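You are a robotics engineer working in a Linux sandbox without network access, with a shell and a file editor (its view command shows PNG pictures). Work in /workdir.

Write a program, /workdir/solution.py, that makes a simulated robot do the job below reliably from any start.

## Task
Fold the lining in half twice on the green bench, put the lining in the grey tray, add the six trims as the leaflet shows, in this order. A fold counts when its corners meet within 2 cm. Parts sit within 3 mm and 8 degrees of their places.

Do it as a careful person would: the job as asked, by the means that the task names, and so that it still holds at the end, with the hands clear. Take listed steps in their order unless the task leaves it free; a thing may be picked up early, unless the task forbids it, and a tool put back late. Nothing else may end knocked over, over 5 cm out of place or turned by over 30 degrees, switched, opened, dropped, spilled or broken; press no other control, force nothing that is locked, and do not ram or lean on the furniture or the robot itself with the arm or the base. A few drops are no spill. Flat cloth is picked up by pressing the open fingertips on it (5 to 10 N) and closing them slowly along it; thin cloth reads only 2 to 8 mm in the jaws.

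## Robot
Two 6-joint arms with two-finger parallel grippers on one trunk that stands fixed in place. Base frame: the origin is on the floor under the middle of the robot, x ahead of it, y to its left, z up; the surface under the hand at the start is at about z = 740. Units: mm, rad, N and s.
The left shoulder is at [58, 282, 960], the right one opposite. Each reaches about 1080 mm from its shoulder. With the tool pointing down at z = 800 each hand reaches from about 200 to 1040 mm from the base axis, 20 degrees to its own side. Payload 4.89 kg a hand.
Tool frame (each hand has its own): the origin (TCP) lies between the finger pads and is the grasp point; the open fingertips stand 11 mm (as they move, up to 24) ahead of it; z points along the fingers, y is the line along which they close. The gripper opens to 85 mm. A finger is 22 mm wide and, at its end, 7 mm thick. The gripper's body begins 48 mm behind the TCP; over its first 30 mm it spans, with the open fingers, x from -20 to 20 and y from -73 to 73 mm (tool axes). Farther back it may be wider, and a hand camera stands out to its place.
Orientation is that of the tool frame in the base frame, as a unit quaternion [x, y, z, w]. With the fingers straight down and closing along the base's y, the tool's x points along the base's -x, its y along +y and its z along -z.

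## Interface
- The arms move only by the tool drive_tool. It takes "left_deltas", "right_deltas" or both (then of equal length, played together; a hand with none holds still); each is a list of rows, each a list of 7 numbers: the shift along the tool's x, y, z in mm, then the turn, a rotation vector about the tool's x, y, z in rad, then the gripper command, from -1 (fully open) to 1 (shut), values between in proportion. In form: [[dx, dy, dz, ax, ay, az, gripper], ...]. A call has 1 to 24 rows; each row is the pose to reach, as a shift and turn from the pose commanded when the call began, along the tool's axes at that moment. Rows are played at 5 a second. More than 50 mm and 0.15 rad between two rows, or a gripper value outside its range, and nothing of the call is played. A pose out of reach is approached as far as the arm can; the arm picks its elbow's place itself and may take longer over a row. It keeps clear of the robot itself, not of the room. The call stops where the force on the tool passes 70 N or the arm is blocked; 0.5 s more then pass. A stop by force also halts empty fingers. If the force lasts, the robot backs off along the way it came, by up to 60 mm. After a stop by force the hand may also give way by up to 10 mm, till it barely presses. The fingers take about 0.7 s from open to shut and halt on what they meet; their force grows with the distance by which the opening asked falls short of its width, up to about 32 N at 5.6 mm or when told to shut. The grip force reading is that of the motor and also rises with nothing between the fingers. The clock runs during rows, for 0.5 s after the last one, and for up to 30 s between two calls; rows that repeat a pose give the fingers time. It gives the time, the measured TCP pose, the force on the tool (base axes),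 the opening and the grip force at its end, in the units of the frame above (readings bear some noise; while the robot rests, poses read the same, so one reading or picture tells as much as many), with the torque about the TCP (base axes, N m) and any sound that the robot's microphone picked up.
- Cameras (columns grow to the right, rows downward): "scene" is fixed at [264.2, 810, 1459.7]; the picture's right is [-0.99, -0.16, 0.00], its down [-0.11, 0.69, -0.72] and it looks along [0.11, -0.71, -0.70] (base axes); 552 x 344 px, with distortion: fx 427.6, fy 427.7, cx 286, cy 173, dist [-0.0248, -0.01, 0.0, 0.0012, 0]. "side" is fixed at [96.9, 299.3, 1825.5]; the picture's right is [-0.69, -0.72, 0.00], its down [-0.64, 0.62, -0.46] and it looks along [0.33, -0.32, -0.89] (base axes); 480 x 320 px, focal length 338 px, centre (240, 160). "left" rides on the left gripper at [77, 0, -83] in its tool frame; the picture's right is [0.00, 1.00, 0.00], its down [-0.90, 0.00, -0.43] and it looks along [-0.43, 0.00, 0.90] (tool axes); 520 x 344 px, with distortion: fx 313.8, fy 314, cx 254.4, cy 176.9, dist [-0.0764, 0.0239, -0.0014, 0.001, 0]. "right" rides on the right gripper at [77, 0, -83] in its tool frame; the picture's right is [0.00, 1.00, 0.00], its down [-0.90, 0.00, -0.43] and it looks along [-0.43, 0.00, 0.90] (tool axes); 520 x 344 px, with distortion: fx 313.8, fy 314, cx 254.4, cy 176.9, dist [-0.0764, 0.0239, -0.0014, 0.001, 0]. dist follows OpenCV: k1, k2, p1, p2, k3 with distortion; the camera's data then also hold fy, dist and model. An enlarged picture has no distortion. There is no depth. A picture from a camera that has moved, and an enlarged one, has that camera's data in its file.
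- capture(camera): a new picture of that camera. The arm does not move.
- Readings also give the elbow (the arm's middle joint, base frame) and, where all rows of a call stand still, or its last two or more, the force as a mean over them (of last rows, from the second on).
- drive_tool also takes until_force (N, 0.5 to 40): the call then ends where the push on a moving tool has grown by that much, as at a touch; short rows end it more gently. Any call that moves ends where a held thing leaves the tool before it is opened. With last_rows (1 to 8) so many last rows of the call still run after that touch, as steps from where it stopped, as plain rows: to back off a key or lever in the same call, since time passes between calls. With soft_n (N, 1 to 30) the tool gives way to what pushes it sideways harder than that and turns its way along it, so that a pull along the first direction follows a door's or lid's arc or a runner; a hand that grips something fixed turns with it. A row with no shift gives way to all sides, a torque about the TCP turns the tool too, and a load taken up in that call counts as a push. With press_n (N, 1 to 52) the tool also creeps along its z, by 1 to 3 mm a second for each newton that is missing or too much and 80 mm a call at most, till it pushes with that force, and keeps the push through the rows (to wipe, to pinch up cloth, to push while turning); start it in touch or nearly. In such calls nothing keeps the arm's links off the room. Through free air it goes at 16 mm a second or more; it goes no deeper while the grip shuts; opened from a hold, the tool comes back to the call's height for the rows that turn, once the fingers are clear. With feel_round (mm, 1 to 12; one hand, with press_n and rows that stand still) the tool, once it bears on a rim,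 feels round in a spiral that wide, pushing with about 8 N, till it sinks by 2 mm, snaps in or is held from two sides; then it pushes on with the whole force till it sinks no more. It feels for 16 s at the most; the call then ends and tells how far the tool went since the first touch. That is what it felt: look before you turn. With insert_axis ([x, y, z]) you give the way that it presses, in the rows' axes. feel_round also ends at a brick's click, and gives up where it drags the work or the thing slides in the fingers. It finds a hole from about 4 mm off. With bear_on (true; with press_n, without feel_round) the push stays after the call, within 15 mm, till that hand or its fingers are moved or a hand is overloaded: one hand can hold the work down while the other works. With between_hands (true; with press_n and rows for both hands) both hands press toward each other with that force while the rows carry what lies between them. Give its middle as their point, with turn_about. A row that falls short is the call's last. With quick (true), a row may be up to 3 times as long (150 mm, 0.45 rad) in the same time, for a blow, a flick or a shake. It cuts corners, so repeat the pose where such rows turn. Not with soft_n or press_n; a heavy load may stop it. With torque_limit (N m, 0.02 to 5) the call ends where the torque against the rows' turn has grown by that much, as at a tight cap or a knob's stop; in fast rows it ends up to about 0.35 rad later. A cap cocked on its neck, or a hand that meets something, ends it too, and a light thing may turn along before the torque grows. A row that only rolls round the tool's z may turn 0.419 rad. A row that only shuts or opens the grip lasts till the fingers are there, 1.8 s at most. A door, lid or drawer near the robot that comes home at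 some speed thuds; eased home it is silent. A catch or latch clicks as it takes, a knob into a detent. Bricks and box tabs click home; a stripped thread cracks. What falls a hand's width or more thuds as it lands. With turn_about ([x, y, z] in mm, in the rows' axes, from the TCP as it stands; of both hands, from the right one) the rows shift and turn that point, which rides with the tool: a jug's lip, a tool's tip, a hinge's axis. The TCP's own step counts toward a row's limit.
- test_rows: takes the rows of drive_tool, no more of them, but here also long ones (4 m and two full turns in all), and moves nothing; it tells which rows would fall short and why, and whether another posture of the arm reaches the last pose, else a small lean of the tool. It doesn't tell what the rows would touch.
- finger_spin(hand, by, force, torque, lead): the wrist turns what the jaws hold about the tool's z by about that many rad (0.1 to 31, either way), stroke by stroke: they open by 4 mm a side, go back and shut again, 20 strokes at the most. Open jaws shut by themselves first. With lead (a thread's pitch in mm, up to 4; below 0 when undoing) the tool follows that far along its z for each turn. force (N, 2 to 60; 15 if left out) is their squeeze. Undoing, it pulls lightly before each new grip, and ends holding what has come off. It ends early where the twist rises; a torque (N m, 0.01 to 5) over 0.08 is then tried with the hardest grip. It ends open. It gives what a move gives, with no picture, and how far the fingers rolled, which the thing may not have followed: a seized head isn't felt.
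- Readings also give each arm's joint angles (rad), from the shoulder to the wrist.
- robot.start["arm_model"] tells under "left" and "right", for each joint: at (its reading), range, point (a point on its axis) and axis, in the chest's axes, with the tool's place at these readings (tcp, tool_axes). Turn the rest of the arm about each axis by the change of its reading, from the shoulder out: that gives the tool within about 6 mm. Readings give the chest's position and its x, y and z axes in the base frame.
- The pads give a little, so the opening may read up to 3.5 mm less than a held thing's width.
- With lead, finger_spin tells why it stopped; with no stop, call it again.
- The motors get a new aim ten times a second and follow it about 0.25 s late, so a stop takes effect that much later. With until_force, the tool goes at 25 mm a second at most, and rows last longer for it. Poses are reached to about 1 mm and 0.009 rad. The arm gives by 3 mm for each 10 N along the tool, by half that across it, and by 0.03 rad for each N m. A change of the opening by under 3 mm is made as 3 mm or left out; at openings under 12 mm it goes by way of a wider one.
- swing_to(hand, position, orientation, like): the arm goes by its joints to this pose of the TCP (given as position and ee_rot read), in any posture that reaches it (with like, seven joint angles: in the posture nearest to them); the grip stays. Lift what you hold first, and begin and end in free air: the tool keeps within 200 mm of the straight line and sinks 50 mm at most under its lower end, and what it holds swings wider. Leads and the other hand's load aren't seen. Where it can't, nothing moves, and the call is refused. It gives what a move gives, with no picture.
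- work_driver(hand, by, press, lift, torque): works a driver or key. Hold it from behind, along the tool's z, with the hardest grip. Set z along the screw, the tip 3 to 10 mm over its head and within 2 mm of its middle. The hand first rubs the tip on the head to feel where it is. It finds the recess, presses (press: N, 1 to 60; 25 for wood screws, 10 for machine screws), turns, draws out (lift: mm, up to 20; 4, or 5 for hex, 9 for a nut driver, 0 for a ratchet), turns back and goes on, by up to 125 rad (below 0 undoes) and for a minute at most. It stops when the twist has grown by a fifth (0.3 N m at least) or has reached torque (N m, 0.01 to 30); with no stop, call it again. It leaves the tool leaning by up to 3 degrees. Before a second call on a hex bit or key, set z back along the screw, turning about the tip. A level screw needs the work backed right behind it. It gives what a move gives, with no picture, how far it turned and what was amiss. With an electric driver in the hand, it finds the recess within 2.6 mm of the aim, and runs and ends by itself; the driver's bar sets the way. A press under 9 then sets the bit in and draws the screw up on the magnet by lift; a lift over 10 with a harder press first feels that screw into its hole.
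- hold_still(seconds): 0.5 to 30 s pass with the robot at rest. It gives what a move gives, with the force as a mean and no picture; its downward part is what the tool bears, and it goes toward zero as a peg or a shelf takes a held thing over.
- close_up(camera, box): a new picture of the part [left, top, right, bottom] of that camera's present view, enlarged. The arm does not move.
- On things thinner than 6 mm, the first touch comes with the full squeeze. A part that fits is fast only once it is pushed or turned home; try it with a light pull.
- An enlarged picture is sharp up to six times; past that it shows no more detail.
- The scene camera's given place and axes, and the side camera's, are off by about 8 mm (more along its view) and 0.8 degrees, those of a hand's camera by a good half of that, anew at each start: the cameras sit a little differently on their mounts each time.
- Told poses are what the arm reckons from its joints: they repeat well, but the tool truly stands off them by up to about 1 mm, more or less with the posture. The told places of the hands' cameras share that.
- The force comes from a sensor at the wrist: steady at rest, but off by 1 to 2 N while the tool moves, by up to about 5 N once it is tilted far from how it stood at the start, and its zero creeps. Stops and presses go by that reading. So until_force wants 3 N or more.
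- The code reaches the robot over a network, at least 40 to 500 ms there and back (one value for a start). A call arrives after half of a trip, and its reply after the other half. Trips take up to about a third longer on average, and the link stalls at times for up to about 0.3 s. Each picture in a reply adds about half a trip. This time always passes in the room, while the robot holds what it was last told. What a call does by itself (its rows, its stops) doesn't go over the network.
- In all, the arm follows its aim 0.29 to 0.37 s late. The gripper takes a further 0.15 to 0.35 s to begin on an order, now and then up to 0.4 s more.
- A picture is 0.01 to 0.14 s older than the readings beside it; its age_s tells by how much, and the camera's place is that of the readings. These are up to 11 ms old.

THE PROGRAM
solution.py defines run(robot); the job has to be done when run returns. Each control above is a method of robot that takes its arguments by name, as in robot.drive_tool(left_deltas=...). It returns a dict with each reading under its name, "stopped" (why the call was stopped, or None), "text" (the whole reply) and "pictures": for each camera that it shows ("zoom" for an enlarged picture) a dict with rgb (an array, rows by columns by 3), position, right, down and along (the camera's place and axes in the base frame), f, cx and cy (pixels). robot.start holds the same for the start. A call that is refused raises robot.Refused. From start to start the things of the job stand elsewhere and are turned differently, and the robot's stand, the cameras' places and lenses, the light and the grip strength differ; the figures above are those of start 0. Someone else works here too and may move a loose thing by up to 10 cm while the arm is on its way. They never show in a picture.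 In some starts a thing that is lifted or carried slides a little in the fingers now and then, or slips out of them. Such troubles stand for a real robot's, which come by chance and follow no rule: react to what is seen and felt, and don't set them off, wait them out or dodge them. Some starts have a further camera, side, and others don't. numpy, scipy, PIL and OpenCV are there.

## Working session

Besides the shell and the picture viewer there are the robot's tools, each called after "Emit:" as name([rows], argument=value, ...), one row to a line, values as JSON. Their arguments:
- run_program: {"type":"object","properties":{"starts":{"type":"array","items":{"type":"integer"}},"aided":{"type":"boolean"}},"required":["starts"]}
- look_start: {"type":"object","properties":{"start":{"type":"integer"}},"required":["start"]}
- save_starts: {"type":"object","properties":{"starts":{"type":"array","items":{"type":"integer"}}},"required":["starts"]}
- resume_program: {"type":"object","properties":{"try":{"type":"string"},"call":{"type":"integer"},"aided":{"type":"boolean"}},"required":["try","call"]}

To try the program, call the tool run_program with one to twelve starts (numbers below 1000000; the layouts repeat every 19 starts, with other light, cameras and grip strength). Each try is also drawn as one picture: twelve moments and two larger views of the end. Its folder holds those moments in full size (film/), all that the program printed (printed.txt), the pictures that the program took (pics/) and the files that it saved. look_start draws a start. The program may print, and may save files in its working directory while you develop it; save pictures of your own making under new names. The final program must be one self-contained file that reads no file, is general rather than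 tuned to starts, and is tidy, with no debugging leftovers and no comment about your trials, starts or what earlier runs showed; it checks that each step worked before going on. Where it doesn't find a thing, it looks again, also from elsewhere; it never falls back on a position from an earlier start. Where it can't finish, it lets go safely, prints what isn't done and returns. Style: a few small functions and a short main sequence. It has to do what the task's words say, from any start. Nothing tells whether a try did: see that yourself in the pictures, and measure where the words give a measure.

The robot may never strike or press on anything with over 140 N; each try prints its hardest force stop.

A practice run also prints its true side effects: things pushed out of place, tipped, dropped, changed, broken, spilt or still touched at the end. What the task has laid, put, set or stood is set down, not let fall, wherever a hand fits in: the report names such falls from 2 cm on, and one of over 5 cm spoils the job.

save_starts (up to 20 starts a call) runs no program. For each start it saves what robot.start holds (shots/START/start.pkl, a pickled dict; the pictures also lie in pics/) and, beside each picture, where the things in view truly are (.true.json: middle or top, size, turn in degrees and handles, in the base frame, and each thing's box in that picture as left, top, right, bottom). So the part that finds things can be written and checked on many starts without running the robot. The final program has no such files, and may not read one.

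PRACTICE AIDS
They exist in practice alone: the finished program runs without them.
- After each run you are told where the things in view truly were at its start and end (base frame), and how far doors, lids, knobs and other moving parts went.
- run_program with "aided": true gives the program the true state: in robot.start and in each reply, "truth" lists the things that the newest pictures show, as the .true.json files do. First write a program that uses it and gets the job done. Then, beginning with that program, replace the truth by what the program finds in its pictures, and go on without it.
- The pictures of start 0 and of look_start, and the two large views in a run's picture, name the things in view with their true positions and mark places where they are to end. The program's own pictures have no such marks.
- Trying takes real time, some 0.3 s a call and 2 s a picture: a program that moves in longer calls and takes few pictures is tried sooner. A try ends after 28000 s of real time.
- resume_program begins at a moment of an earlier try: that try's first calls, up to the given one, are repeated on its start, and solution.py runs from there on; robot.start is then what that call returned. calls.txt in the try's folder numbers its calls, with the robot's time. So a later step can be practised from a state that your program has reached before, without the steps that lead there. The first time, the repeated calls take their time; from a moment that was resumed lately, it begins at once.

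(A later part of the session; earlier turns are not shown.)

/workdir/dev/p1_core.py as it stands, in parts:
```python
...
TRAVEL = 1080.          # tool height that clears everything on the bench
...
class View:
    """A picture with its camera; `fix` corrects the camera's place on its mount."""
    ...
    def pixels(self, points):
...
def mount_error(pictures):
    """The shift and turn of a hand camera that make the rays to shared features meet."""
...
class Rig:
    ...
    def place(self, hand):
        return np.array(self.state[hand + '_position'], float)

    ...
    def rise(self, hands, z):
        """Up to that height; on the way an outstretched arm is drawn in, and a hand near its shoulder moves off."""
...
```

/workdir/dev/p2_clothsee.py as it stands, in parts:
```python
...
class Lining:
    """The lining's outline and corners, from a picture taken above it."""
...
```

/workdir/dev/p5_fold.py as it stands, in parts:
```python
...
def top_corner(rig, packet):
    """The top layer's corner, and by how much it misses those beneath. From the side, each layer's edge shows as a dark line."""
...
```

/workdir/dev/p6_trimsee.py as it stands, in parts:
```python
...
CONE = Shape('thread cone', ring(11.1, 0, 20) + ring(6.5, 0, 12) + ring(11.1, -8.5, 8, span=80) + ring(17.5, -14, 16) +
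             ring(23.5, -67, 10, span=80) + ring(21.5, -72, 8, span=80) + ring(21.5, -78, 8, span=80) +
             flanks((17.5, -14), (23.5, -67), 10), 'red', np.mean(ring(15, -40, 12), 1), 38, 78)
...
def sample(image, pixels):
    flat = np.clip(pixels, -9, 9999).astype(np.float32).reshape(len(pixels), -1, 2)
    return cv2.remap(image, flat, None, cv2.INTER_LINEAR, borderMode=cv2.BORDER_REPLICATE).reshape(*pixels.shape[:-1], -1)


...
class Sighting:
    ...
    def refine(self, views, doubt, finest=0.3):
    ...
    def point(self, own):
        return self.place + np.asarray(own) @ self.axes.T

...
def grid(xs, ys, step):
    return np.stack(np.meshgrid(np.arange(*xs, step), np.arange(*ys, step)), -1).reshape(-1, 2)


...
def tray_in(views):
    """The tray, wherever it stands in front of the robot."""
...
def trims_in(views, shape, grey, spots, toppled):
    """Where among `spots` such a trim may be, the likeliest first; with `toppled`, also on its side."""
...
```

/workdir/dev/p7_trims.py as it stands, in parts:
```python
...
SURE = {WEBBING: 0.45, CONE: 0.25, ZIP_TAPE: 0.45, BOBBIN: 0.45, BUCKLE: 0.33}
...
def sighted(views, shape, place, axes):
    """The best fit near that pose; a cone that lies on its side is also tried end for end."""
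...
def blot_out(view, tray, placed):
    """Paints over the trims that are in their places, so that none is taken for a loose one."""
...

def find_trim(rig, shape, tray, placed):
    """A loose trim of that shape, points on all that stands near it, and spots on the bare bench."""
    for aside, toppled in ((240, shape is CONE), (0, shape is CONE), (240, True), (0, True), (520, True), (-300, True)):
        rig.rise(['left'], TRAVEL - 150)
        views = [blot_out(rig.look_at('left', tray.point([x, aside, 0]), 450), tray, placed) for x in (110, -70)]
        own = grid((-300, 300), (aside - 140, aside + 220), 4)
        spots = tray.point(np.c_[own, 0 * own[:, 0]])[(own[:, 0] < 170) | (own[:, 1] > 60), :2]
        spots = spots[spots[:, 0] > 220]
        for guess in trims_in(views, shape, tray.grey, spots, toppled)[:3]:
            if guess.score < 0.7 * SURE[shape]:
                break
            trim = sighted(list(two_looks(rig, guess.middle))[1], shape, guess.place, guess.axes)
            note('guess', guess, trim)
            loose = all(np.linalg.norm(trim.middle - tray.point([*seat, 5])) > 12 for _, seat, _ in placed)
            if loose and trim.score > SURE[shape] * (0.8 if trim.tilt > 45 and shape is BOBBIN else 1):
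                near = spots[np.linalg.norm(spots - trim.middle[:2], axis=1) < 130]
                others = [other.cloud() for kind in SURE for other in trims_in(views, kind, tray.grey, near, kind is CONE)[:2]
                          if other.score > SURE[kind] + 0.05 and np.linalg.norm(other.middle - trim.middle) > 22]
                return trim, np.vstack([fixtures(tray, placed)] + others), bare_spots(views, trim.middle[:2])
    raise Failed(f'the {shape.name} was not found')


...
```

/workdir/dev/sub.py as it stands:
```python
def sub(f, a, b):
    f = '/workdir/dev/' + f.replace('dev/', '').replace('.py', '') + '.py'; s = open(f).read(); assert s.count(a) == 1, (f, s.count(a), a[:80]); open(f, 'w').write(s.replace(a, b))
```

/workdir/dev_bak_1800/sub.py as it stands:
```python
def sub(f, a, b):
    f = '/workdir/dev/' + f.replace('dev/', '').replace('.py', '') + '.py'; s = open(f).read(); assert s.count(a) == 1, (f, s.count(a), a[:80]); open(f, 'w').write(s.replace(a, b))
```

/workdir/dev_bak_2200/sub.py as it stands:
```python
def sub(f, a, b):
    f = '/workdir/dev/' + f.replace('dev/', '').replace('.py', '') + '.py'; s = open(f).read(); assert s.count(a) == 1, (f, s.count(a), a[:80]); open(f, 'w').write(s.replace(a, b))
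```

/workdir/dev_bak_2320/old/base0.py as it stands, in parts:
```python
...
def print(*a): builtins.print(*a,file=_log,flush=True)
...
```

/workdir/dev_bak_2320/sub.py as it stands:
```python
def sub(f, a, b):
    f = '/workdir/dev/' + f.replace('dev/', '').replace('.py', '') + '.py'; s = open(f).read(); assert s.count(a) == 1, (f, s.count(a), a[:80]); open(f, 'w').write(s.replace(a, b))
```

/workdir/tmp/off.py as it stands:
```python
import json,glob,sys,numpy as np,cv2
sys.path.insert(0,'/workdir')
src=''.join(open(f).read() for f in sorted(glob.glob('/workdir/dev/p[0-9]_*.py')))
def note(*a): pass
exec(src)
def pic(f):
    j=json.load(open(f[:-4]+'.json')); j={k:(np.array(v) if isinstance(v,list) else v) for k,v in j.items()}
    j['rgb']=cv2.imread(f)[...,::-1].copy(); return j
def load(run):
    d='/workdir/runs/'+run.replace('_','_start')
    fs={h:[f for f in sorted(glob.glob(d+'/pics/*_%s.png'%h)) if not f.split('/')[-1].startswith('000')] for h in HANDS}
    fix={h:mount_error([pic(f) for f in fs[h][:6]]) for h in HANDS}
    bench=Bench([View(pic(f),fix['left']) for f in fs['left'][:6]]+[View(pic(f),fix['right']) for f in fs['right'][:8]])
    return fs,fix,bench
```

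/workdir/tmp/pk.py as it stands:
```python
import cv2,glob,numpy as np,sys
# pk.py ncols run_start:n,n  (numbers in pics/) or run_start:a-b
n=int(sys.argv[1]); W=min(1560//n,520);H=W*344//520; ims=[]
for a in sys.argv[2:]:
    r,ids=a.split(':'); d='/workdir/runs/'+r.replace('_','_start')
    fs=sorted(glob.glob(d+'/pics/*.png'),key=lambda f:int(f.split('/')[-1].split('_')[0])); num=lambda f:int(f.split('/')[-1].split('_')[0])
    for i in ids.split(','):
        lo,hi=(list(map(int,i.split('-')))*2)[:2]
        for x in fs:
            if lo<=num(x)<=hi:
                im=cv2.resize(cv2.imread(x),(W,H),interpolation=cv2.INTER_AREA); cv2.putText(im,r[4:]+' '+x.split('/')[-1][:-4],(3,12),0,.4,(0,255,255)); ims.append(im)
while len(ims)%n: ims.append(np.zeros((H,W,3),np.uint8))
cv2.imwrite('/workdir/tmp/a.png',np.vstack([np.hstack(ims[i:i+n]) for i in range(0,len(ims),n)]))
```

```bash
cd /workdir; cat dev/p6_trimsee.py; ls runs/103_start1431/pics | sed -n '60,200p' | tr '\n' ' '; cat runs/103_start1431/printed.txt
```

```text
# ---------------------------------------------------------------- seeing the tray and the trims

PLATE = 757.            # height of the tray's plate, which carries the pegs
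RANDOM = np.random.default_rng(0)


def ring(radius, z, count, centre=(0, 0), span=180):
    """An edge is a list of short strokes, each a pair of points."""
    angles = (np.arange(count) * 2 + 1) * span / count - span
    return [[at(centre + radius * bearing(angle + more), z) for more in (-1, 1)] for angle in angles]


def line(start, end, count):
    return [[np.add(start, np.subtract(end, start) * (k + more) / count) for more in (0.4, 0.6)] for k in range(count)]


def frame(xs, ys, z, count):
    corners = [(xs[0], ys[0], z), (xs[1], ys[0], z), (xs[1], ys[1], z), (xs[0], ys[1], z)]
    return sum((line(corners[k - 1], corners[k], count) for k in range(4)), [])


def flanks(upper, lower, count):
    """The sides of a round thing, between two (radius, z); x points towards the camera."""
    return sum((line((0, way * upper[0], upper[1]), (0, way * lower[0], lower[1]), count) for way in (1, -1)), [])


class Shape:
    """A thing in its own frame: its edges, and points that have its colour. A trim's origin is the middle of its top."""

    def __init__(self, name, edges, colour=None, body=(), width=0., height=0., round_=True):
        self.name, self.edges, self.colour, self.body = name, np.array(edges), colour, np.array(body)
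        self.width, self.height, self.round = width, height, round_


def spool(name, colour, radii, height):
    edges = sum((ring(radius, 0, 24) for radius in radii), ring(radii[0], -height, 12, span=80))
    return Shape(name, edges + flanks((radii[0], 0), (radii[0], -height), 4), colour,
                 np.mean(ring(0.7 * radii[0], -height / 4, 12), 1), 2 * radii[0], height)


WEBBING = spool('webbing roll', 'black', (28, 11.2, 9), 25)
ZIP_TAPE = spool('zip tape roll', 'blue', (25, 8.4, 6), 30)
BOBBIN = spool('bobbin', 'white', (12.6, 2.9), 11.5)
THREAD = 'red', np.mean(ring(7, -5.75, 12), 1)      # what a bobbin shows when it stands on its rim
CONE = Shape('thread cone', ring(11.1, 0, 20) + ring(6.5, 0, 12) + ring(11.1, -8.5, 8, span=80) + ring(17.5, -14, 16) +
             ring(23.5, -67, 10, span=80) + ring(21.5, -72, 8, span=80) + ring(21.5, -78, 8, span=80) +
             flanks((17.5, -14), (23.5, -67), 10), 'red', np.mean(ring(15, -40, 12), 1), 38, 78)
BUCKLE = Shape('buckle', frame((-16, 16), (-32, 32), 0, 10) + frame((-16, 16), (-32, 32), -10, 8) +
               frame((-13.5, 13.5), (19, 28.6), 0, 4) + frame((-13.5, 13.5), (-19, -28.6), 0, 4), 'dark',
               np.mean(frame((-13, 13), (-17, 17), -2, 3), 1), 33, 10.3, False)
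PEGS = [(130, 85, 35, 6.5), (133, 0, 51, 4), (130, -85, 34, 3.4), (74, 40, 20, 1.3), (74, 95, 20, 1.3)]
POCKET = np.array([75., -45.])
COMPARTMENT = np.array([-60., 0., -11.])
TRAY = Shape('tray', frame((-165, 45), (-125, 125), 10, 16) + line((40, -120, 10), (40, 120, 10), 10) +
             line((165, -125, 0), (165, 125, 0), 20) + sum((line((55, y, 0), (165, y, 0), 10) for y in (-125, 125)), []) +
             sum((ring(radius, z, 8, (x, y)) for x, y, z, radius in PEGS), []) +
             sum((frame(POCKET[0] + np.array([-a, a]), POCKET[1] + np.array([-b, b]), 8.2, 4)
                  for a, b in ((17.15, 32.8), (20, 35.7))), []), round_=False)


def tints(rgb, grey):
    """Where a picture has each trim's colour, judged against the grey of the tray."""
    red, green, blue = np.moveaxis(np.log((cv2.GaussianBlur(rgb, (0, 0), 1.) + 4.) / (grey + 4)), -1, 0)
    plain = (np.abs(red - blue) < 0.25) & (green - red < 0.17)
    return {'black': plain & (green < -0.6), 'dark': plain & (green < 0.15), 'white': plain & (green > -0.5),
            'blue': (blue - red > 0.7) & (blue > green), 'red': red - green > 0.55}


def sample(image, pixels):
    flat = np.clip(pixels, -9, 9999).astype(np.float32).reshape(len(pixels), -1, 2)
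    return cv2.remap(image, flat, None, cv2.INTER_LINEAR, borderMode=cv2.BORDER_REPLICATE).reshape(*pixels.shape[:-1], -1)


def match(views, shape, places, axes, reach):
    """For each pose, how well the pictures change across the shape's edges (0 to 1), looking `reach` to either side."""
    total = count = 0
    for view in views:
        facing = axes
        if shape.round:
            side = np.cross(axes[..., 2], view.place - places + 1e-3)
            side /= np.linalg.norm(side, axis=1, keepdims=True)
            facing = np.stack([np.cross(side, axes[..., 2]), side, axes[..., 2]], -1)
        strokes = view.pixels(places[:, None] + shape.edges.reshape(-1, 3) @ np.swapaxes(facing, 1, 2))
        middle, along = (strokes[:, ::2] + strokes[:, 1::2]) / 2, strokes[:, ::2] - strokes[:, 1::2]
        step = max(round(2 * reach * view.lens[0, 0] / np.linalg.norm(places.mean(0) - view.place)) / 2, 1.)
        along *= step / (np.linalg.norm(along, axis=-1, keepdims=True) + 1e-9)
        shade = view.shade(step / 2)
        cross, run = (np.linalg.norm(sample(shade, middle + way) - sample(shade, middle - way), axis=-1)
                      for way in (along[..., ::-1] * [1, -1], along))
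        shown = view.shows(middle)
        total, count = total + np.sum(shown * np.maximum(cross - run, 0) / (cross + 0.3), 1), count + shown.sum(1)
    return total / np.maximum(count, 60)


class Sighting:
    """A shape at a pose, refined until its edges lie on those in the pictures; `doubt` is in mm and degrees."""

    def __init__(self, views, shape, place, axes, doubt, finest=0.3):
        self.shape, self.place, self.axes = shape, place, axes
        self.refine(views, doubt, finest)

    def refine(self, views, doubt, finest=0.3):
        shape, place, axes = self.shape, self.place, self.axes
        centre, spread = np.zeros(6), np.diag(np.square(doubt, dtype=float))
        for reach in [*np.geomspace(max(doubt[0], finest), finest, 10)] + [finest] * 4:
            tries = RANDOM.multivariate_normal(centre, spread, 240, check_valid='ignore')
            turns = Rotation.from_rotvec(tries[:, 3:], degrees=True).as_matrix()
            scores = match(views, shape, place + tries[:, :3], turns @ axes, reach)
            best = tries[np.argsort(-scores)[:30]]
            centre, spread = best.mean(0), 0.8 * (best - centre).T @ (best - centre) / 30 + 0.15 * spread
        self.score = scores.max()
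        self.place, self.axes = place + centre[:3], Rotation.from_rotvec(centre[3:], degrees=True).as_matrix() @ axes
        self.up = self.axes[:, 2]
        self.tilt = np.degrees(np.arccos(np.clip(self.up[2], -1, 1)))
        self.middle = self.place - self.up * shape.height / 2

    def point(self, own):
        return self.place + np.asarray(own) @ self.axes.T

    def cloud(self):
        return self.point(self.shape.edges.mean(1))


def grid(xs, ys, step):
    return np.stack(np.meshgrid(np.arange(*xs, step), np.arange(*ys, step)), -1).reshape(-1, 2)


def likeliest(places, scores, count, apart):
    """The indices of the best scores whose places lie that far apart."""
    scores, chosen = scores.copy(), []
    while len(chosen) < count and len(scores) and scores.max() > 0:
        chosen.append(np.argmax(scores))
        scores[np.linalg.norm(places - places[chosen[-1]], axis=1) < apart] = 0
    return chosen


def tray_in(views):
    """The tray, wherever it stands in front of the robot."""
    xy = grid((330, 640), (-60, 340), 6)
    places, turns = np.c_[xy, np.full(len(xy), PLATE)], [turn(Z, yaw) for yaw in range(-20, 21, 4)]
    scores = np.array([match(views, TRAY, places, axes[None], 4) for axes in turns])
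    return max((Sighting(views, TRAY, places[k], turns[scores[:, k].argmax()], (3, 3, 0, 0, 0, 1.5), 1)
                for k in likeliest(places, scores.max(0), 4, 12)), key=lambda tray: tray.score)


def trims_in(views, shape, grey, spots, toppled):
    """Where among `spots` such a trim may be, the likeliest first; with `toppled`, also on its side."""
    masks = [tints(view.rgb, grey) for view in views]

    def coloured(places, axes):
        colour, body = THREAD if shape is BOBBIN and abs(axes[0, 2, 2]) < 0.5 else (shape.colour, shape.body)
        pixels = [view.pixels(places[:, None] + body @ np.swapaxes(axes, 1, 2)) for view in views]
        return np.max([np.mean(sample(np.float32(mask[colour]), uv)[..., 0] * view.shows(uv), 1)
                       for view, mask, uv in zip(views, masks, pixels)], 0)

    rests = [(turn(Z, yaw), shape.height) for yaw in (range(1) if shape.round else range(0, 180, 12))]
    rests += [(turn(Z, yaw) @ turn(Y, 93), shape.width / 2) for yaw in range(0, 360, 15) if shape.round and toppled]
    poses = []
    for axes, height in rests:
        places = np.c_[spots, np.full(len(spots), BENCH + 7 + height)]
        places = places[coloured(places, axes[None]) > 0.6]
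        if len(places):
            scores = match(views, shape, places, np.tile(axes, (len(places), 1, 1)), 3)
            poses += [(scores[k], places[k], axes) for k in likeliest(places, scores, 6, 20)]
    if not poses:
        return []
    scores, places, axes = map(np.array, zip(*poses))
    found = [Sighting(views, shape, places[k], axes[k], (3, 3, 6, 8, 8, 6), 1) for k in likeliest(places, scores, 4, 20)]
    for trim in found:
        trim.score *= min(coloured(trim.place[None], trim.axes[None])[0] / 0.8, 1)
    return sorted(found, key=lambda trim: -trim.score)
160_right.png 169_right.json 169_right.png 178_right.json 178_right.png 187_right.json 187_right.png 205_right.json 205_right.png 214_left.json 214_left.png 217_left.json 217_left.png 224_left.json 224_left.png 227_left.json 227_left.png 242_right.json 242_right.png 247_left.json 247_left.png 250_left.json 250_left.png 251_zoom.json 251_zoom.png 254_left.json 254_left.png 255_zoom.json 255_zoom.png 268_left.json 268_left.png 271_left.json 271_left.png 276_left.json 276_left.png 279_left.json 279_left.png 282_left.json 282_left.png 283_zoom.json 283_zoom.png 286_left.json 286_left.png 287_zoom.json 287_zoom.png 290_left.json 290_left.png 298_left.json 298_left.png 307_left.json 307_left.png 308_zoom.json 308_zoom.png 311_left.json 311_left.png 312_zoom.json 312_zoom.png 316_left.json 316_left.png 320_left.json 320_left.png 323_left.json 323_left.png 324_zoom.json 324_zoom.png 327_left.json 327_left.png 328_zoom.json 328_zoom.png 331_left.json 331_left.png 346_left.json 346_left.png 349_left.json 349_left.png 352_left.json 352_left.png 353_zoom.json 353_zoom.png 356_left.json 356_left.png 357_zoom.json 357_zoom.png 361_left.json 361_left.png 369_left.json 369_left.png 372_left.json 372_left.png 373_zoom.json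 373_zoom.png 376_left.json 376_left.png 377_zoom.json 377_zoom.png 380_left.json 380_left.png 383_left.json 383_left.png 387_left.json 387_left.png 388_zoom.json 388_zoom.png 391_left.json 391_left.png 392_zoom.json 392_zoom.png 395_left.json 395_left.png 410_left.json 410_left.png 413_left.json 413_left.png 416_left.json 416_left.png 417_zoom.json 417_zoom.png 420_left.json 420_left.png 421_zoom.json 421_zoom.png 424_left.json 424_left.png 430_left.json 430_left.png 433_left.json 433_left.png 437_left.json 437_left.png 438_zoom.json 438_zoom.png 441_left.json 441_left.png 442_zoom.json 442_zoom.png 445_left.json 445_left.png 446_zoom.json 446_zoom.png 449_left.json 449_left.png Stopped, as the thread cone could not be put in its place. Not done: add the thread cone, add the zip tape roll, add the bobbin, add the bobbin, add the buckle.
```

```bash
cd /workdir; sed -n '/^def put_in_tray/,$p' dev/p5_fold.py; grep -n "def top_corner" -A45 dev/p2_clothsee.py dev/p5_fold.py | head -80; nproc
```

```text
def put_in_tray(rig, packet, home, back):
    """Gathers the packet's spine between the fingers and draws it over the tray's wall, to lie at `home`."""
    spine = packet.edge(packet.middle, packet.across)
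    depth, opening = 61., 69.
    axes = tool(heading(packet.ahead))
    pinch(rig, {'left': (spine + packet.across * (opening / 2 - depth), turn(at(packet.ahead, 0), -2) @ axes)}, opening, -1, 12)
    held = rig.tips('left')[:2]
    end, square = home + back * (packet.size[1] / 2 - depth + 18), tool(heading(back) - 90)
    note('stage', 'shut')
    rig.move({'left': [by_tips(at(held + packet.across * far, BENCH + height), axes)
                       for far, height in ((5, 25), (25, 50))]}, step=12)
    note('stage', 'up')
    rig.move({'left': [by_tips(at(end - back * short, BENCH + height), square)
                       for short, height in ((150, 50), (40, 42), (0, 16))]}, step=12)
    holding(rig, ['left'])
    note('stage', 'in')
    rig.grip(['left'], 8, 14, 20, 26, 26, 26)
    rig.shift(['left'], 80 * Z, step=15)


def stroke(rig, packet, back):
    """One fingertip holds the packet's spine down while the other one draws the top layer flat."""
    centre, axes = packet.edge(packet.middle - 40 * leftward(back), back) - 36 * back, tool(heading(back) - 90)
    rig.opening['left'] = 50
    rig.go('left', *by_tips(at(centre, BENCH + 55), axes))
    rig.go('left', *by_tips(at(centre, BENCH + 10), axes), step=10)
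    openings = [50] * 7 + [*np.linspace(50, OPEN, 10)[1:], OPEN, OPEN]
    rig.press({'left': [[0, (50 - now) / 2, 0, 0, 0, 0, now] for now in openings]}, 14)
    rig.shift(['left'], 50 * Z, step=15)


def top_corner(rig, packet):
    """The top layer's corner, and by how much it misses those beneath. From the side, each layer's edge shows as a dark line."""
    square = np.c_[packet.ahead, packet.across]
    outline = (packet.outline - packet.middle) @ square
    front, side = outline[:, 0].max(), outline[outline[:, 0] > 40, 1].min()
    view = rig.look_at('left', at(packet.middle + square @ [front - 28, side + 18], BENCH + 10), 200, roll=38)
    xs, ys = np.meshgrid(front + np.arange(-48, -18), side + np.arange(-5, 70, 0.5), indexing='ij')
    pixels = view.pixels(np.insert(packet.middle + np.stack([xs, ys], -1) @ square.T, 2, BENCH + 10, -1))
    shade = ndimage.gaussian_filter(sample(view.shade(0.4), pixels), (2, 0.5, 0))
    dark = ndimage.grey_closing(shade[..., 1], (1, 9)) - shade[..., 1]
    on_cloth = ndimage.minimum_filter(warmth(np.exp(shade)), (1, 9)) > 0.2
    lines = (dark > 0.05) & (dark == ndimage.maximum_filter(dark, (1, 7))) & on_cloth
    edge = np.median(np.where(lines, ys, side).max(1)) + 2
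    top = outline[np.abs(outline[:, 1] - edge - 8) < 3, 0].max()
    beneath = outline[outline[:, 1] < max(edge - 6, side + 8), 0].max()
    return packet.middle + square @ [top, edge], np.array([np.clip(top - beneath, 0, edge - side), edge - side])


def move_corner(rig, packet, corner, miss, inset, room):
    """Pinches up the top layer near its corner and lays it on those beneath, going no farther than `room`.

    The pinch itself draws the corner in a little, and the layers beneath follow a part of the way.
    """
    square = np.c_[packet.ahead, packet.across]
    pinch(rig, {'left': (corner + square @ [-30, inset], tool(heading(packet.across)))}, 30., 1, floor=BENCH + 7)
    if rig.gap('left') > 3.5:       # more layers have come along: stroke them back
        rig.press({'left': [[0, -now / 2, 0, 0, 0, 0, now] for now in (*range(4, 37, 4), 36, 36)]}, 7)
        rig.shift(['left'], 60 * Z, step=15)
        return
    place, way = rig.place('left'), square @ [max(10 - miss[0], -6), -min(1.3 * miss[1], room)]
    note('stage', 'pinched')
    rig.move({'left': [(place + at(way * share, height), None) for share, height in ((0, 12), (1, 12), (1, 4))]}, step=6)
    rig.grip(['left'], 8, 14, 20, 26, 26, 26)
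    rig.shift(['left'], 60 * Z, step=15)
dev/p5_fold.py:205:def top_corner(rig, packet):
dev/p5_fold.py-206-    """The top layer's corner, and by how much it misses those beneath. From the side, each layer's edge shows as a dark line."""
dev/p5_fold.py-207-    square = np.c_[packet.ahead, packet.across]
dev/p5_fold.py-208-    outline = (packet.outline - packet.middle) @ square
dev/p5_fold.py-209-    front, side = outline[:, 0].max(), outline[outline[:, 0] > 40, 1].min()
dev/p5_fold.py-210-    view = rig.look_at('left', at(packet.middle + square @ [front - 28, side + 18], BENCH + 10), 200, roll=38)
dev/p5_fold.py-211-    xs, ys = np.meshgrid(front + np.arange(-48, -18), side + np.arange(-5, 70, 0.5), indexing='ij')
dev/p5_fold.py-212-    pixels = view.pixels(np.insert(packet.middle + np.stack([xs, ys], -1) @ square.T, 2, BENCH + 10, -1))
dev/p5_fold.py-213-    shade = ndimage.gaussian_filter(sample(view.shade(0.4), pixels), (2, 0.5, 0))
dev/p5_fold.py-214-    dark = ndimage.grey_closing(shade[..., 1], (1, 9)) - shade[..., 1]
dev/p5_fold.py-215-    on_cloth = ndimage.minimum_filter(warmth(np.exp(shade)), (1, 9)) > 0.2
dev/p5_fold.py-216-    lines = (dark > 0.05) & (dark == ndimage.maximum_filter(dark, (1, 7))) & on_cloth
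dev/p5_fold.py-217-    edge = np.median(np.where(lines, ys, side).max(1)) + 2
dev/p5_fold.py-218-    top = outline[np.abs(outline[:, 1] - edge - 8) < 3, 0].max()
dev/p5_fold.py-219-    beneath = outline[outline[:, 1] < max(edge - 6, side + 8), 0].max()
dev/p5_fold.py-220-    return packet.middle + square @ [top, edge], np.array([np.clip(top - beneath, 0, edge - side), edge - side])
dev/p5_fold.py-221-
dev/p5_fold.py-222-
dev/p5_fold.py-223-def move_corner(rig, packet, corner, miss, inset, room):
dev/p5_fold.py-224-    """Pinches up the top layer near its corner and lays it on those beneath, going no farther than `room`.
dev/p5_fold.py-225-
dev/p5_fold.py-226-    The pinch itself draws the corner in a little, and the layers beneath follow a part of the way.
dev/p5_fold.py-227-    """
dev/p5_fold.py-228-    square = np.c_[packet.ahead, packet.across]
dev/p5_fold.py-229-    pinch(rig, {'left': (corner + square @ [-30, inset], tool(heading(packet.across)))}, 30., 1, floor=BENCH + 7)
dev/p5_fold.py-230-    if rig.gap('left') > 3.5:       # more layers have come along: stroke them back
dev/p5_fold.py-231-        rig.press({'left': [[0, -now / 2, 0, 0, 0, 0, now] for now in (*range(4, 37, 4), 36, 36)]}, 7)
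dev/p5_fold.py-232-        rig.shift(['left'], 60 * Z, step=15)
dev/p5_fold.py-233-        return
dev/p5_fold.py-234-    place, way = rig.place('left'), square @ [max(10 - miss[0], -6), -min(1.3 * miss[1], room)]
dev/p5_fold.py-235-    note('stage', 'pinched')
dev/p5_fold.py-236-    rig.move({'left': [(place + at(way * share, height), None) for share, height in ((0, 12), (1, 12), (1, 4))]}, step=6)
dev/p5_fold.py-237-    rig.grip(['left'], 8, 14, 20, 26, 26, 26)
dev/p5_fold.py-238-    rig.shift(['left'], 60 * Z, step=15)
2
```

```bash
cd /workdir; cat > tmp/t2.py <<'EOF'
exec(open('tmp/off.py').read())
np.set_printoptions(precision=2,suppress=True)
R='103'
def V(run,n,fix): return View(pic(glob.glob(f'/workdir/runs/{R}_start{run}/pics/{n:03d}_*.png')[0]),fix)
def fixof(run,h):
    fs=[f for f in sorted(glob.glob(f'/workdir/runs/{R}_start{run}/pics/*_{h}.png')) if not f.split('/')[-1].startswith('000')]
    return mount_error([pic(f) for f in fs[:6]])
run=1431
print(' '.join(f.split('/')[-1][:-4] for f in sorted(glob.glob(f'/workdir/runs/{R}_start{run}/pics/*.png')) if int(f.split('/')[-1][:3])>400))
fx=fixof(run,'left'); tray=tray_in([V(run,247,fx)]); print('tray',tray.score,tray.place)
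plate=V(run,250,fx); tray.refine([plate,V(run,254,fx)],(2,2,1,0,0,.5)); grey=np.median(sample(plate.rgb,plate.pixels(tray.point([[(57,y,0) for y in range(0,120,5)]])))[0],0)
for a,z in (((410,413),(417,421)),((430,433),(438,442)),((430,433),(446,450))):
    own=grid((-300,300),(100,460),4); spots=tray.point(np.c_[own,0*own[:,0]])[:,:2]
    for g in trims_in([V(run,n,fx) for n in a],CONE,grey,spots,True)[:3]:
        zs=[V(run,n,fx) for n in z]
        t=sighted(zs,CONE,g.place,g.axes)
        print(a,'guess',round(g.score,2),g.middle,g.up,'| new',round(t.score,2),t.middle,t.up)
EOF
python3 tmp/t2.py; python3 tmp/pk.py 5 103_1431:395-470
```

```text
410_left 413_left 416_left 417_zoom 420_left 421_zoom 424_left 430_left 433_left 437_left 438_zoom 441_left 442_zoom 445_left 446_zoom 449_left 450_zoom 453_left 460_left 463_left 467_left 468_zoom 471_left 472_zoom 475_left 476_zoom 479_left 480_zoom 483_left 484_zoom 487_left 488_zoom 492_left 495_left 498_left 502_left 505_left 506_zoom 509_left 510_zoom 513_left 514_zoom 517_left 518_zoom 521_left 522_zoom 525_left 526_zoom 529_left 532_left 536_left 539_left 542_left 545_left 548_left 551_left 554_left 555_zoom 558_left 559_zoom 562_left 563_zoom 566_left 567_zoom 571_left 572_zoom 575_left 576_zoom 579_left 582_left 585_left 588_left 591_left 592_zoom 595_left 596_zoom 599_left 600_zoom 603_left 604_zoom 608_left 615_left 618_left 621_left 622_zoom 625_left 626_zoom 629_left 636_left 639_left 643_left 644_zoom 647_left 648_zoom 651_left 658_left 661_left 664_left 665_zoom 668_left 669_zoom 672_left 673_zoom 676_left 677_zoom 680_left 684_left 687_left 690_left 693_left 694_zoom 697_left 698_zoom 701_left 702_zoom 705_left 706_zoom 709_left 710_zoom 713_left 714_zoom 718_left 721_left 725_left 728_left 731_left 734_left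 737_left 740_left 743_left 744_zoom 747_left 748_zoom 751_left 765_left 768_left 771_left 772_zoom 775_left 776_zoom 780_left
tray 0.6336048375005308 [419.56  69.94 757.  ]
(410, 413) guess 0.57 [670.77 362.3  793.07] [-0.01 -0.    1.  ] | new 0.52 [676.57 364.04 778.73] [0. 0. 1.]
(410, 413) guess 0.36 [689.65 368.86 769.07] [ 0.49  0.19 -0.85] | new 0.15 [672.82 369.61 748.36] [-0.23 -0.21 -0.95]
(410, 413) guess 0.17 [674.86 366.9  752.08] [-0.63 -0.75 -0.2 ] | new 0.14 [672.25 365.53 783.69] [ 0.35  0.73 -0.58]
(430, 433) guess 0.29 [746.95 393.49 768.55] [-0.9  -0.17 -0.4 ] | new 0.23 [756.64 390.72 763.02] [-0.99  0.01  0.11]
(430, 433) guess 0.27 [735.55 388.47 796.88] [-0.9  -0.2  -0.39] | new 0.16 [722.31 397.39 765.73] [0.99 0.06 0.08]
(430, 433) guess 0.26 [748.59 390.97 766.75] [-0.81 -0.43 -0.39] | new 0.1 [745.88 394.43 746.83] [-0.77 -0.33 -0.55]
(430, 433) guess 0.28 [744.79 392.05 774.25] [-0.9  -0.16 -0.4 ] | new 0.26 [757.7  389.66 776.4 ] [-1.    0.01  0.09]
(430, 433) guess 0.26 [736.55 388.53 794.58] [-0.9  -0.19 -0.39] | new 0.15 [721.47 403.64 773.85] [1.   0.03 0.07]
(430, 433) guess 0.26 [741.87 389.48 782.44] [-0.8  -0.44 -0.4 ] | new 0.13 [758.02 383.74 773.55] [-0.89 -0.44 -0.08]
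```

View /workdir/tmp/a.png

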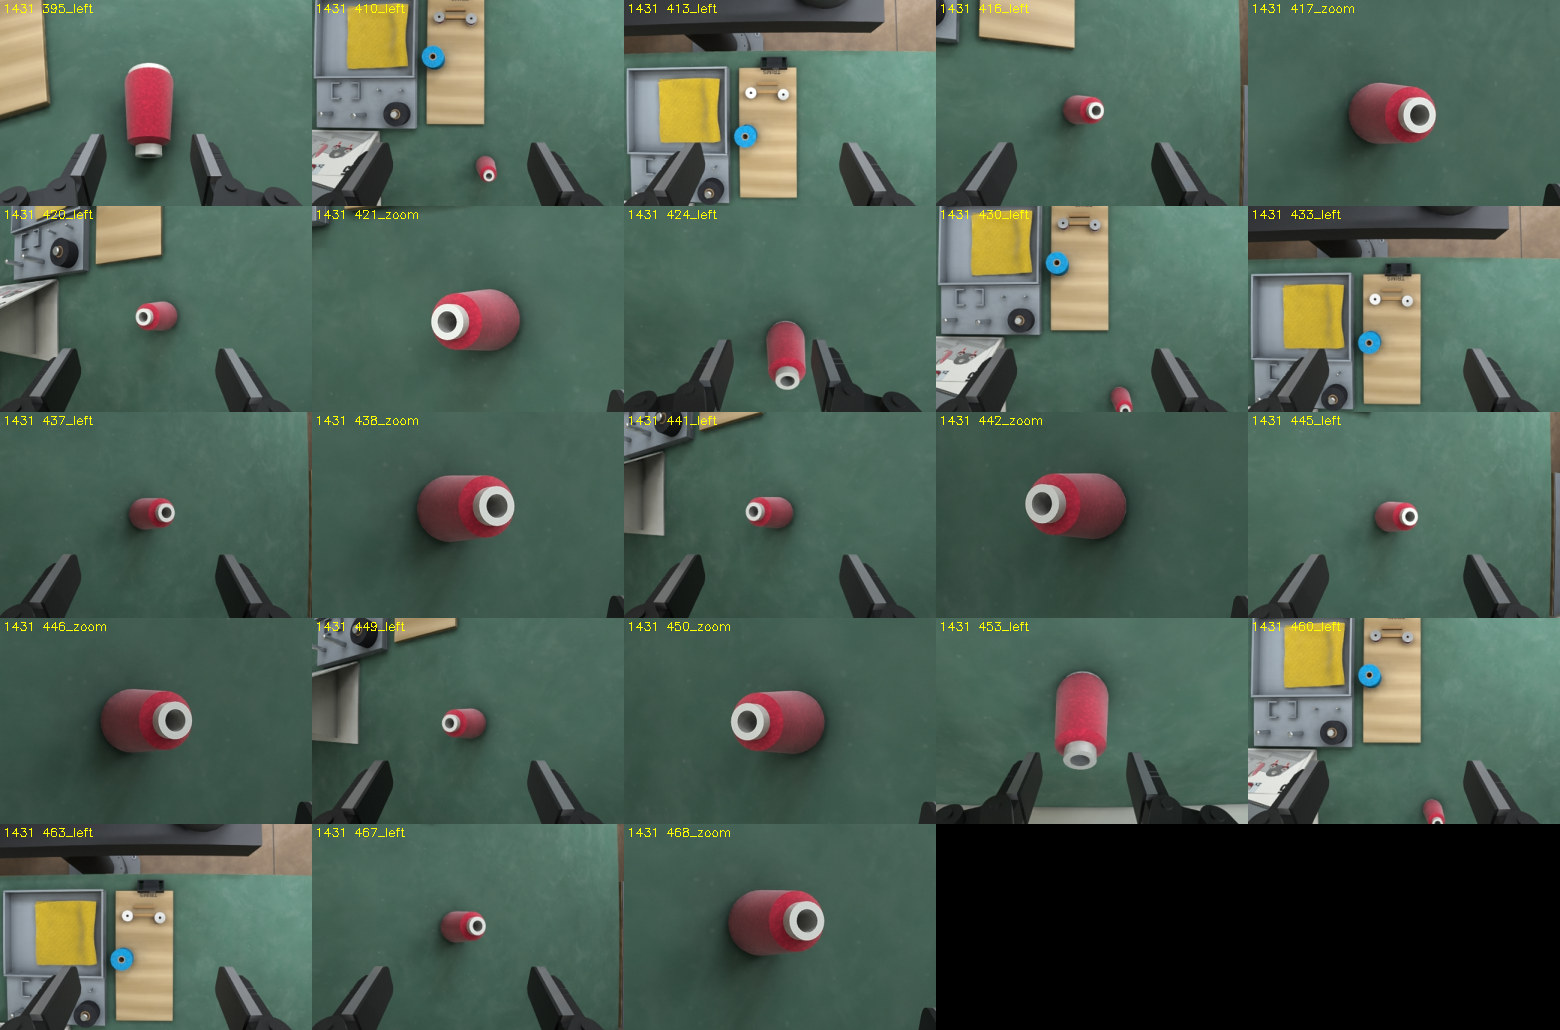

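```bash
cd /workdir; cp -r dev dev_bak_0055; cat > tmp/ed.py <<'EOF'
from sub import sub
sub('p7_trims','''def find_trim(rig, shape, tray, placed):
    """A loose trim of that shape, points on all that stands near it, and spots on the bare bench."""
    for aside, toppled in ((240, shape is CONE), (0, shape is CONE), (240, True), (0, True), (520, True), (-300, True)):
        rig.rise(['left'], TRAVEL - 150)
        views = [blot_out(rig.look_at('left', tray.point([x, aside, 0]), 450), tray, placed) for x in (110, -70)]
        own = grid((-300, 300), (aside - 140, aside + 220), 4)
''','''def look_closer(rig, guess, grey, toppled):
    """The trim as it is seen from near by; after a poor fit it is sought afresh round about."""
    shape, (whole, enlarged) = guess.shape, two_looks(rig, guess.middle)
    fits = [sighted(enlarged, shape, guess.place, guess.axes)]
    if fits[0].score < SURE[shape] + 0.12 * (shape is CONE):
        afresh = trims_in(whole, shape, grey, guess.middle[:2] + grid((-60, 61), (-60, 61), 4), toppled)
        fits += [sighted(enlarged, shape, other.place, other.axes) for other in afresh[:2] if other.score > 0.7 * SURE[shape]]
    return max(fits, key=lambda trim: trim.score)


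def find_trim(rig, shape, tray, placed):
    """A loose trim of that shape, points on all that stands near it, and spots on the bare bench."""
    for search, (ahead, aside) in enumerate([(110, 240), (110, 0)] * 2 + [(290, 240), (110, 520), (110, -300)]):
        rig.rise(['left'], TRAVEL - 150)
        views = [blot_out(rig.look_at('left', tray.point([x, aside, 0]), 450), tray, placed) for x in (ahead, ahead - 180)]
        own, toppled = grid((ahead - 410, ahead + 270), (aside - 140, aside + 220), 4), shape is CONE or search > 1
''')
sub('p7_trims','''            trim = sighted(list(two_looks(rig, guess.middle))[1], shape, guess.place, guess.axes)
''','''            trim = look_closer(rig, guess, tray.grey, toppled)
''')
EOF
PYTHONPATH=dev python3 tmp/ed.py
cat > tmp/t3.py <<'EOF'
exec(open('tmp/t2.py').read().split('run=1431')[0])
run=1431
fx=fixof(run,'left'); tray=tray_in([V(run,247,fx)])
plate=V(run,250,fx); tray.refine([plate,V(run,254,fx)],(2,2,1,0,0,.5)); grey=np.median(sample(plate.rgb,plate.pixels(tray.point([[(57,y,0) for y in range(0,120,5)]])))[0],0)
import time
for a,z in (((430,433),(437,438,441,442)),((460,463),(467,468,471,472))):
  for hi in (300,380):
    own=grid((-300,hi),(100,460),4); spots=tray.point(np.c_[own,0*own[:,0]])[:,:2]
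    for g in trims_in([V(run,n,fx) for n in a],CONE,grey,spots,True)[:1]:
        zs=[V(run,n,fx) for n in z]
        two_looks=lambda rig,t:(zs[::2],zs[1::2])
        t0=time.time(); t=look_closer(None,g,grey,True)
        print(a,hi,'guess',round(g.score,2),g.middle,g.up,'| new',round(t.score,2),t.middle,t.up,round(time.time()-t0,1))
EOF
cat > tmp/t4.py <<'EOF'
exec(open('tmp/t2.py').read().split('run=1431')[0])
import re
for run in range(1424,1436):
    fx=fixof(run,'left')
    fs=sorted(glob.glob(f'/workdir/runs/103_start{run}/pics/*.png'))
    names=[f.split('/')[-1][:-4] for f in fs]
    zs=[k for k,n in enumerate(names) if 'zoom' in n]
    out=[]
    for k in range(zs[1]+1,zs[2]-1):
        if 'left' not in names[k] or 'left' not in names[k+1]: continue
        v,w=View(pic(fs[k]),fx),View(pic(fs[k+1]),fx)
        if not(abs(v.place[2]-1046)<40 and w.place[2]<960): continue
        p=Lining(v,750.)
        class R:
            def look_at(s,*a,**k): return w
        R_=R; R='103'
        try: c,m=top_corner(R_(),p); out.append((names[k][:3],np.round(m,1).tolist(),np.round(p.size).tolist()))
        except Exception as e: out.append(str(e))
    print(run,out,flush=True)
EOF
(python3 tmp/t3.py > tmp/t3.out 2>&1 &) ; python3 tmp/t4.py; sleep 1; cat tmp/t3.out; ls runs/103_start1427
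```

```text
1424 [('240', [0.9, 2.0], [161.0, 156.0])]
1425 [('253', [8.9, 17.5], [167.0, 160.0]), ('264', [1.7, 5.0], [163.0, 158.0])]
1426 [('275', [6.5, 30.5], [163.0, 168.0]), ('286', [6.8, 30.0], [165.0, 169.0]), ('300', [1.9, 10.2], [161.0, 156.0])]
1427 [('447', [7.5, 10.5], [166.0, 157.0]), ('457', [6.7, 9.5], [165.0, 158.0])]
1428 [('220', [10.3, 15.5], [161.0, 168.0]), ('231', [10.9, 15.0], [160.0, 168.0]), ('245', [7.4, 8.5], [164.0, 162.0])]
1429 [('253', [1.1, 3.2], [161.0, 155.0])]
1430 [('241', [0.3, 2.5], [160.0, 154.0])]
1431 [('268', [0.9, 2.0], [160.0, 158.0])]
1432 [('242', [6.8, 19.5], [161.0, 161.0]), ('253', [9.2, 20.5], [164.0, 163.0]), ('265', [9.0, 18.0], [163.0, 161.0]), ('279', [0.2, 11.8], [158.0, 156.0])]
1433 [('261', [11.0, 28.5], [164.0, 169.0]), ('271', [11.3, 29.8], [164.0, 170.0]), ('282', [11.7, 30.0], [165.0, 170.0]), ('296', [0.7, 23.5], [157.0, 161.0]), ('310', [8.7, 16.0], [161.0, 162.0]), ('324', [2.6, 16.5], [159.0, 160.0]), ('338', [4.4, 15.0], [158.0, 161.0])]
1434 [('235', [14.1, 21.5], [170.0, 160.0]), ('247', [17.3, 21.8], [174.0, 167.0]), ('258', [17.8, 21.5], [174.0, 167.0]), ('272', [8.2, 15.5], [174.0, 154.0]), ('286', [10.2, 10.2], [168.0, 154.0]), ('300', [2.0, 2.0], [160.0, 157.0])]
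1435 [('220', [0.0, 3.5], [158.0, 153.0])]
(430, 433) 300 guess 0.29 [747.   393.52 768.44] [-0.9  -0.17 -0.4 ] | new 0.5 [739.66 390.04 778.63] [0. 0. 1.] 5.2
(430, 433) 380 guess 0.53 [733.54 387.53 791.  ] [-0.01 -0.01  1.  ] | new 0.5 [739.67 390.03 778.63] [0. 0. 1.] 0.6
(460, 463) 300 guess 0.28 [746.08 392.53 771.4 ] [-0.91 -0.11 -0.4 ] | new 0.49 [739.62 389.86 778.77] [0.   0.01 1.  ] 5.2
(460, 463) 380 guess 0.53 [733.15 387.67 791.23] [-0.01 -0.01  1.  ] | new 0.49 [739.63 389.84 778.76] [0.   0.01 1.  ] 0.7
calls.txt
film
film.png
pics
printed.txt
solution.py
```

```bash
cd /workdir; python3 - <<'EOF'
import glob,cv2,numpy as np
rows=[]
for run,ns in ((1428,(220,231,245)),(1427,(447,457)),(1426,(300,))):
    fs=sorted(glob.glob(f'runs/103_start{run}/pics/*_left.png'))
    for n in ns:
        k=[i for i,f in enumerate(fs) if f.split('/')[-1].startswith('%03d'%n)][0]
        a=cv2.imread(fs[k])[60:290,140:380]; b=cv2.imread(fs[k+1])[40:270,100:400]
        im=np.hstack([a,b]); cv2.putText(im,f'{run} {n}',(3,14),0,0.5,(255,255,255),1); rows.append(cv2.resize(im,None,fx=1.5,fy=1.5,interpolation=cv2.INTER_CUBIC))
cv2.imwrite('tmp/a.png',np.vstack([np.hstack(rows[i:i+2]) for i in (0,2,4)]))
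EOF
```

```text
(no output)
```

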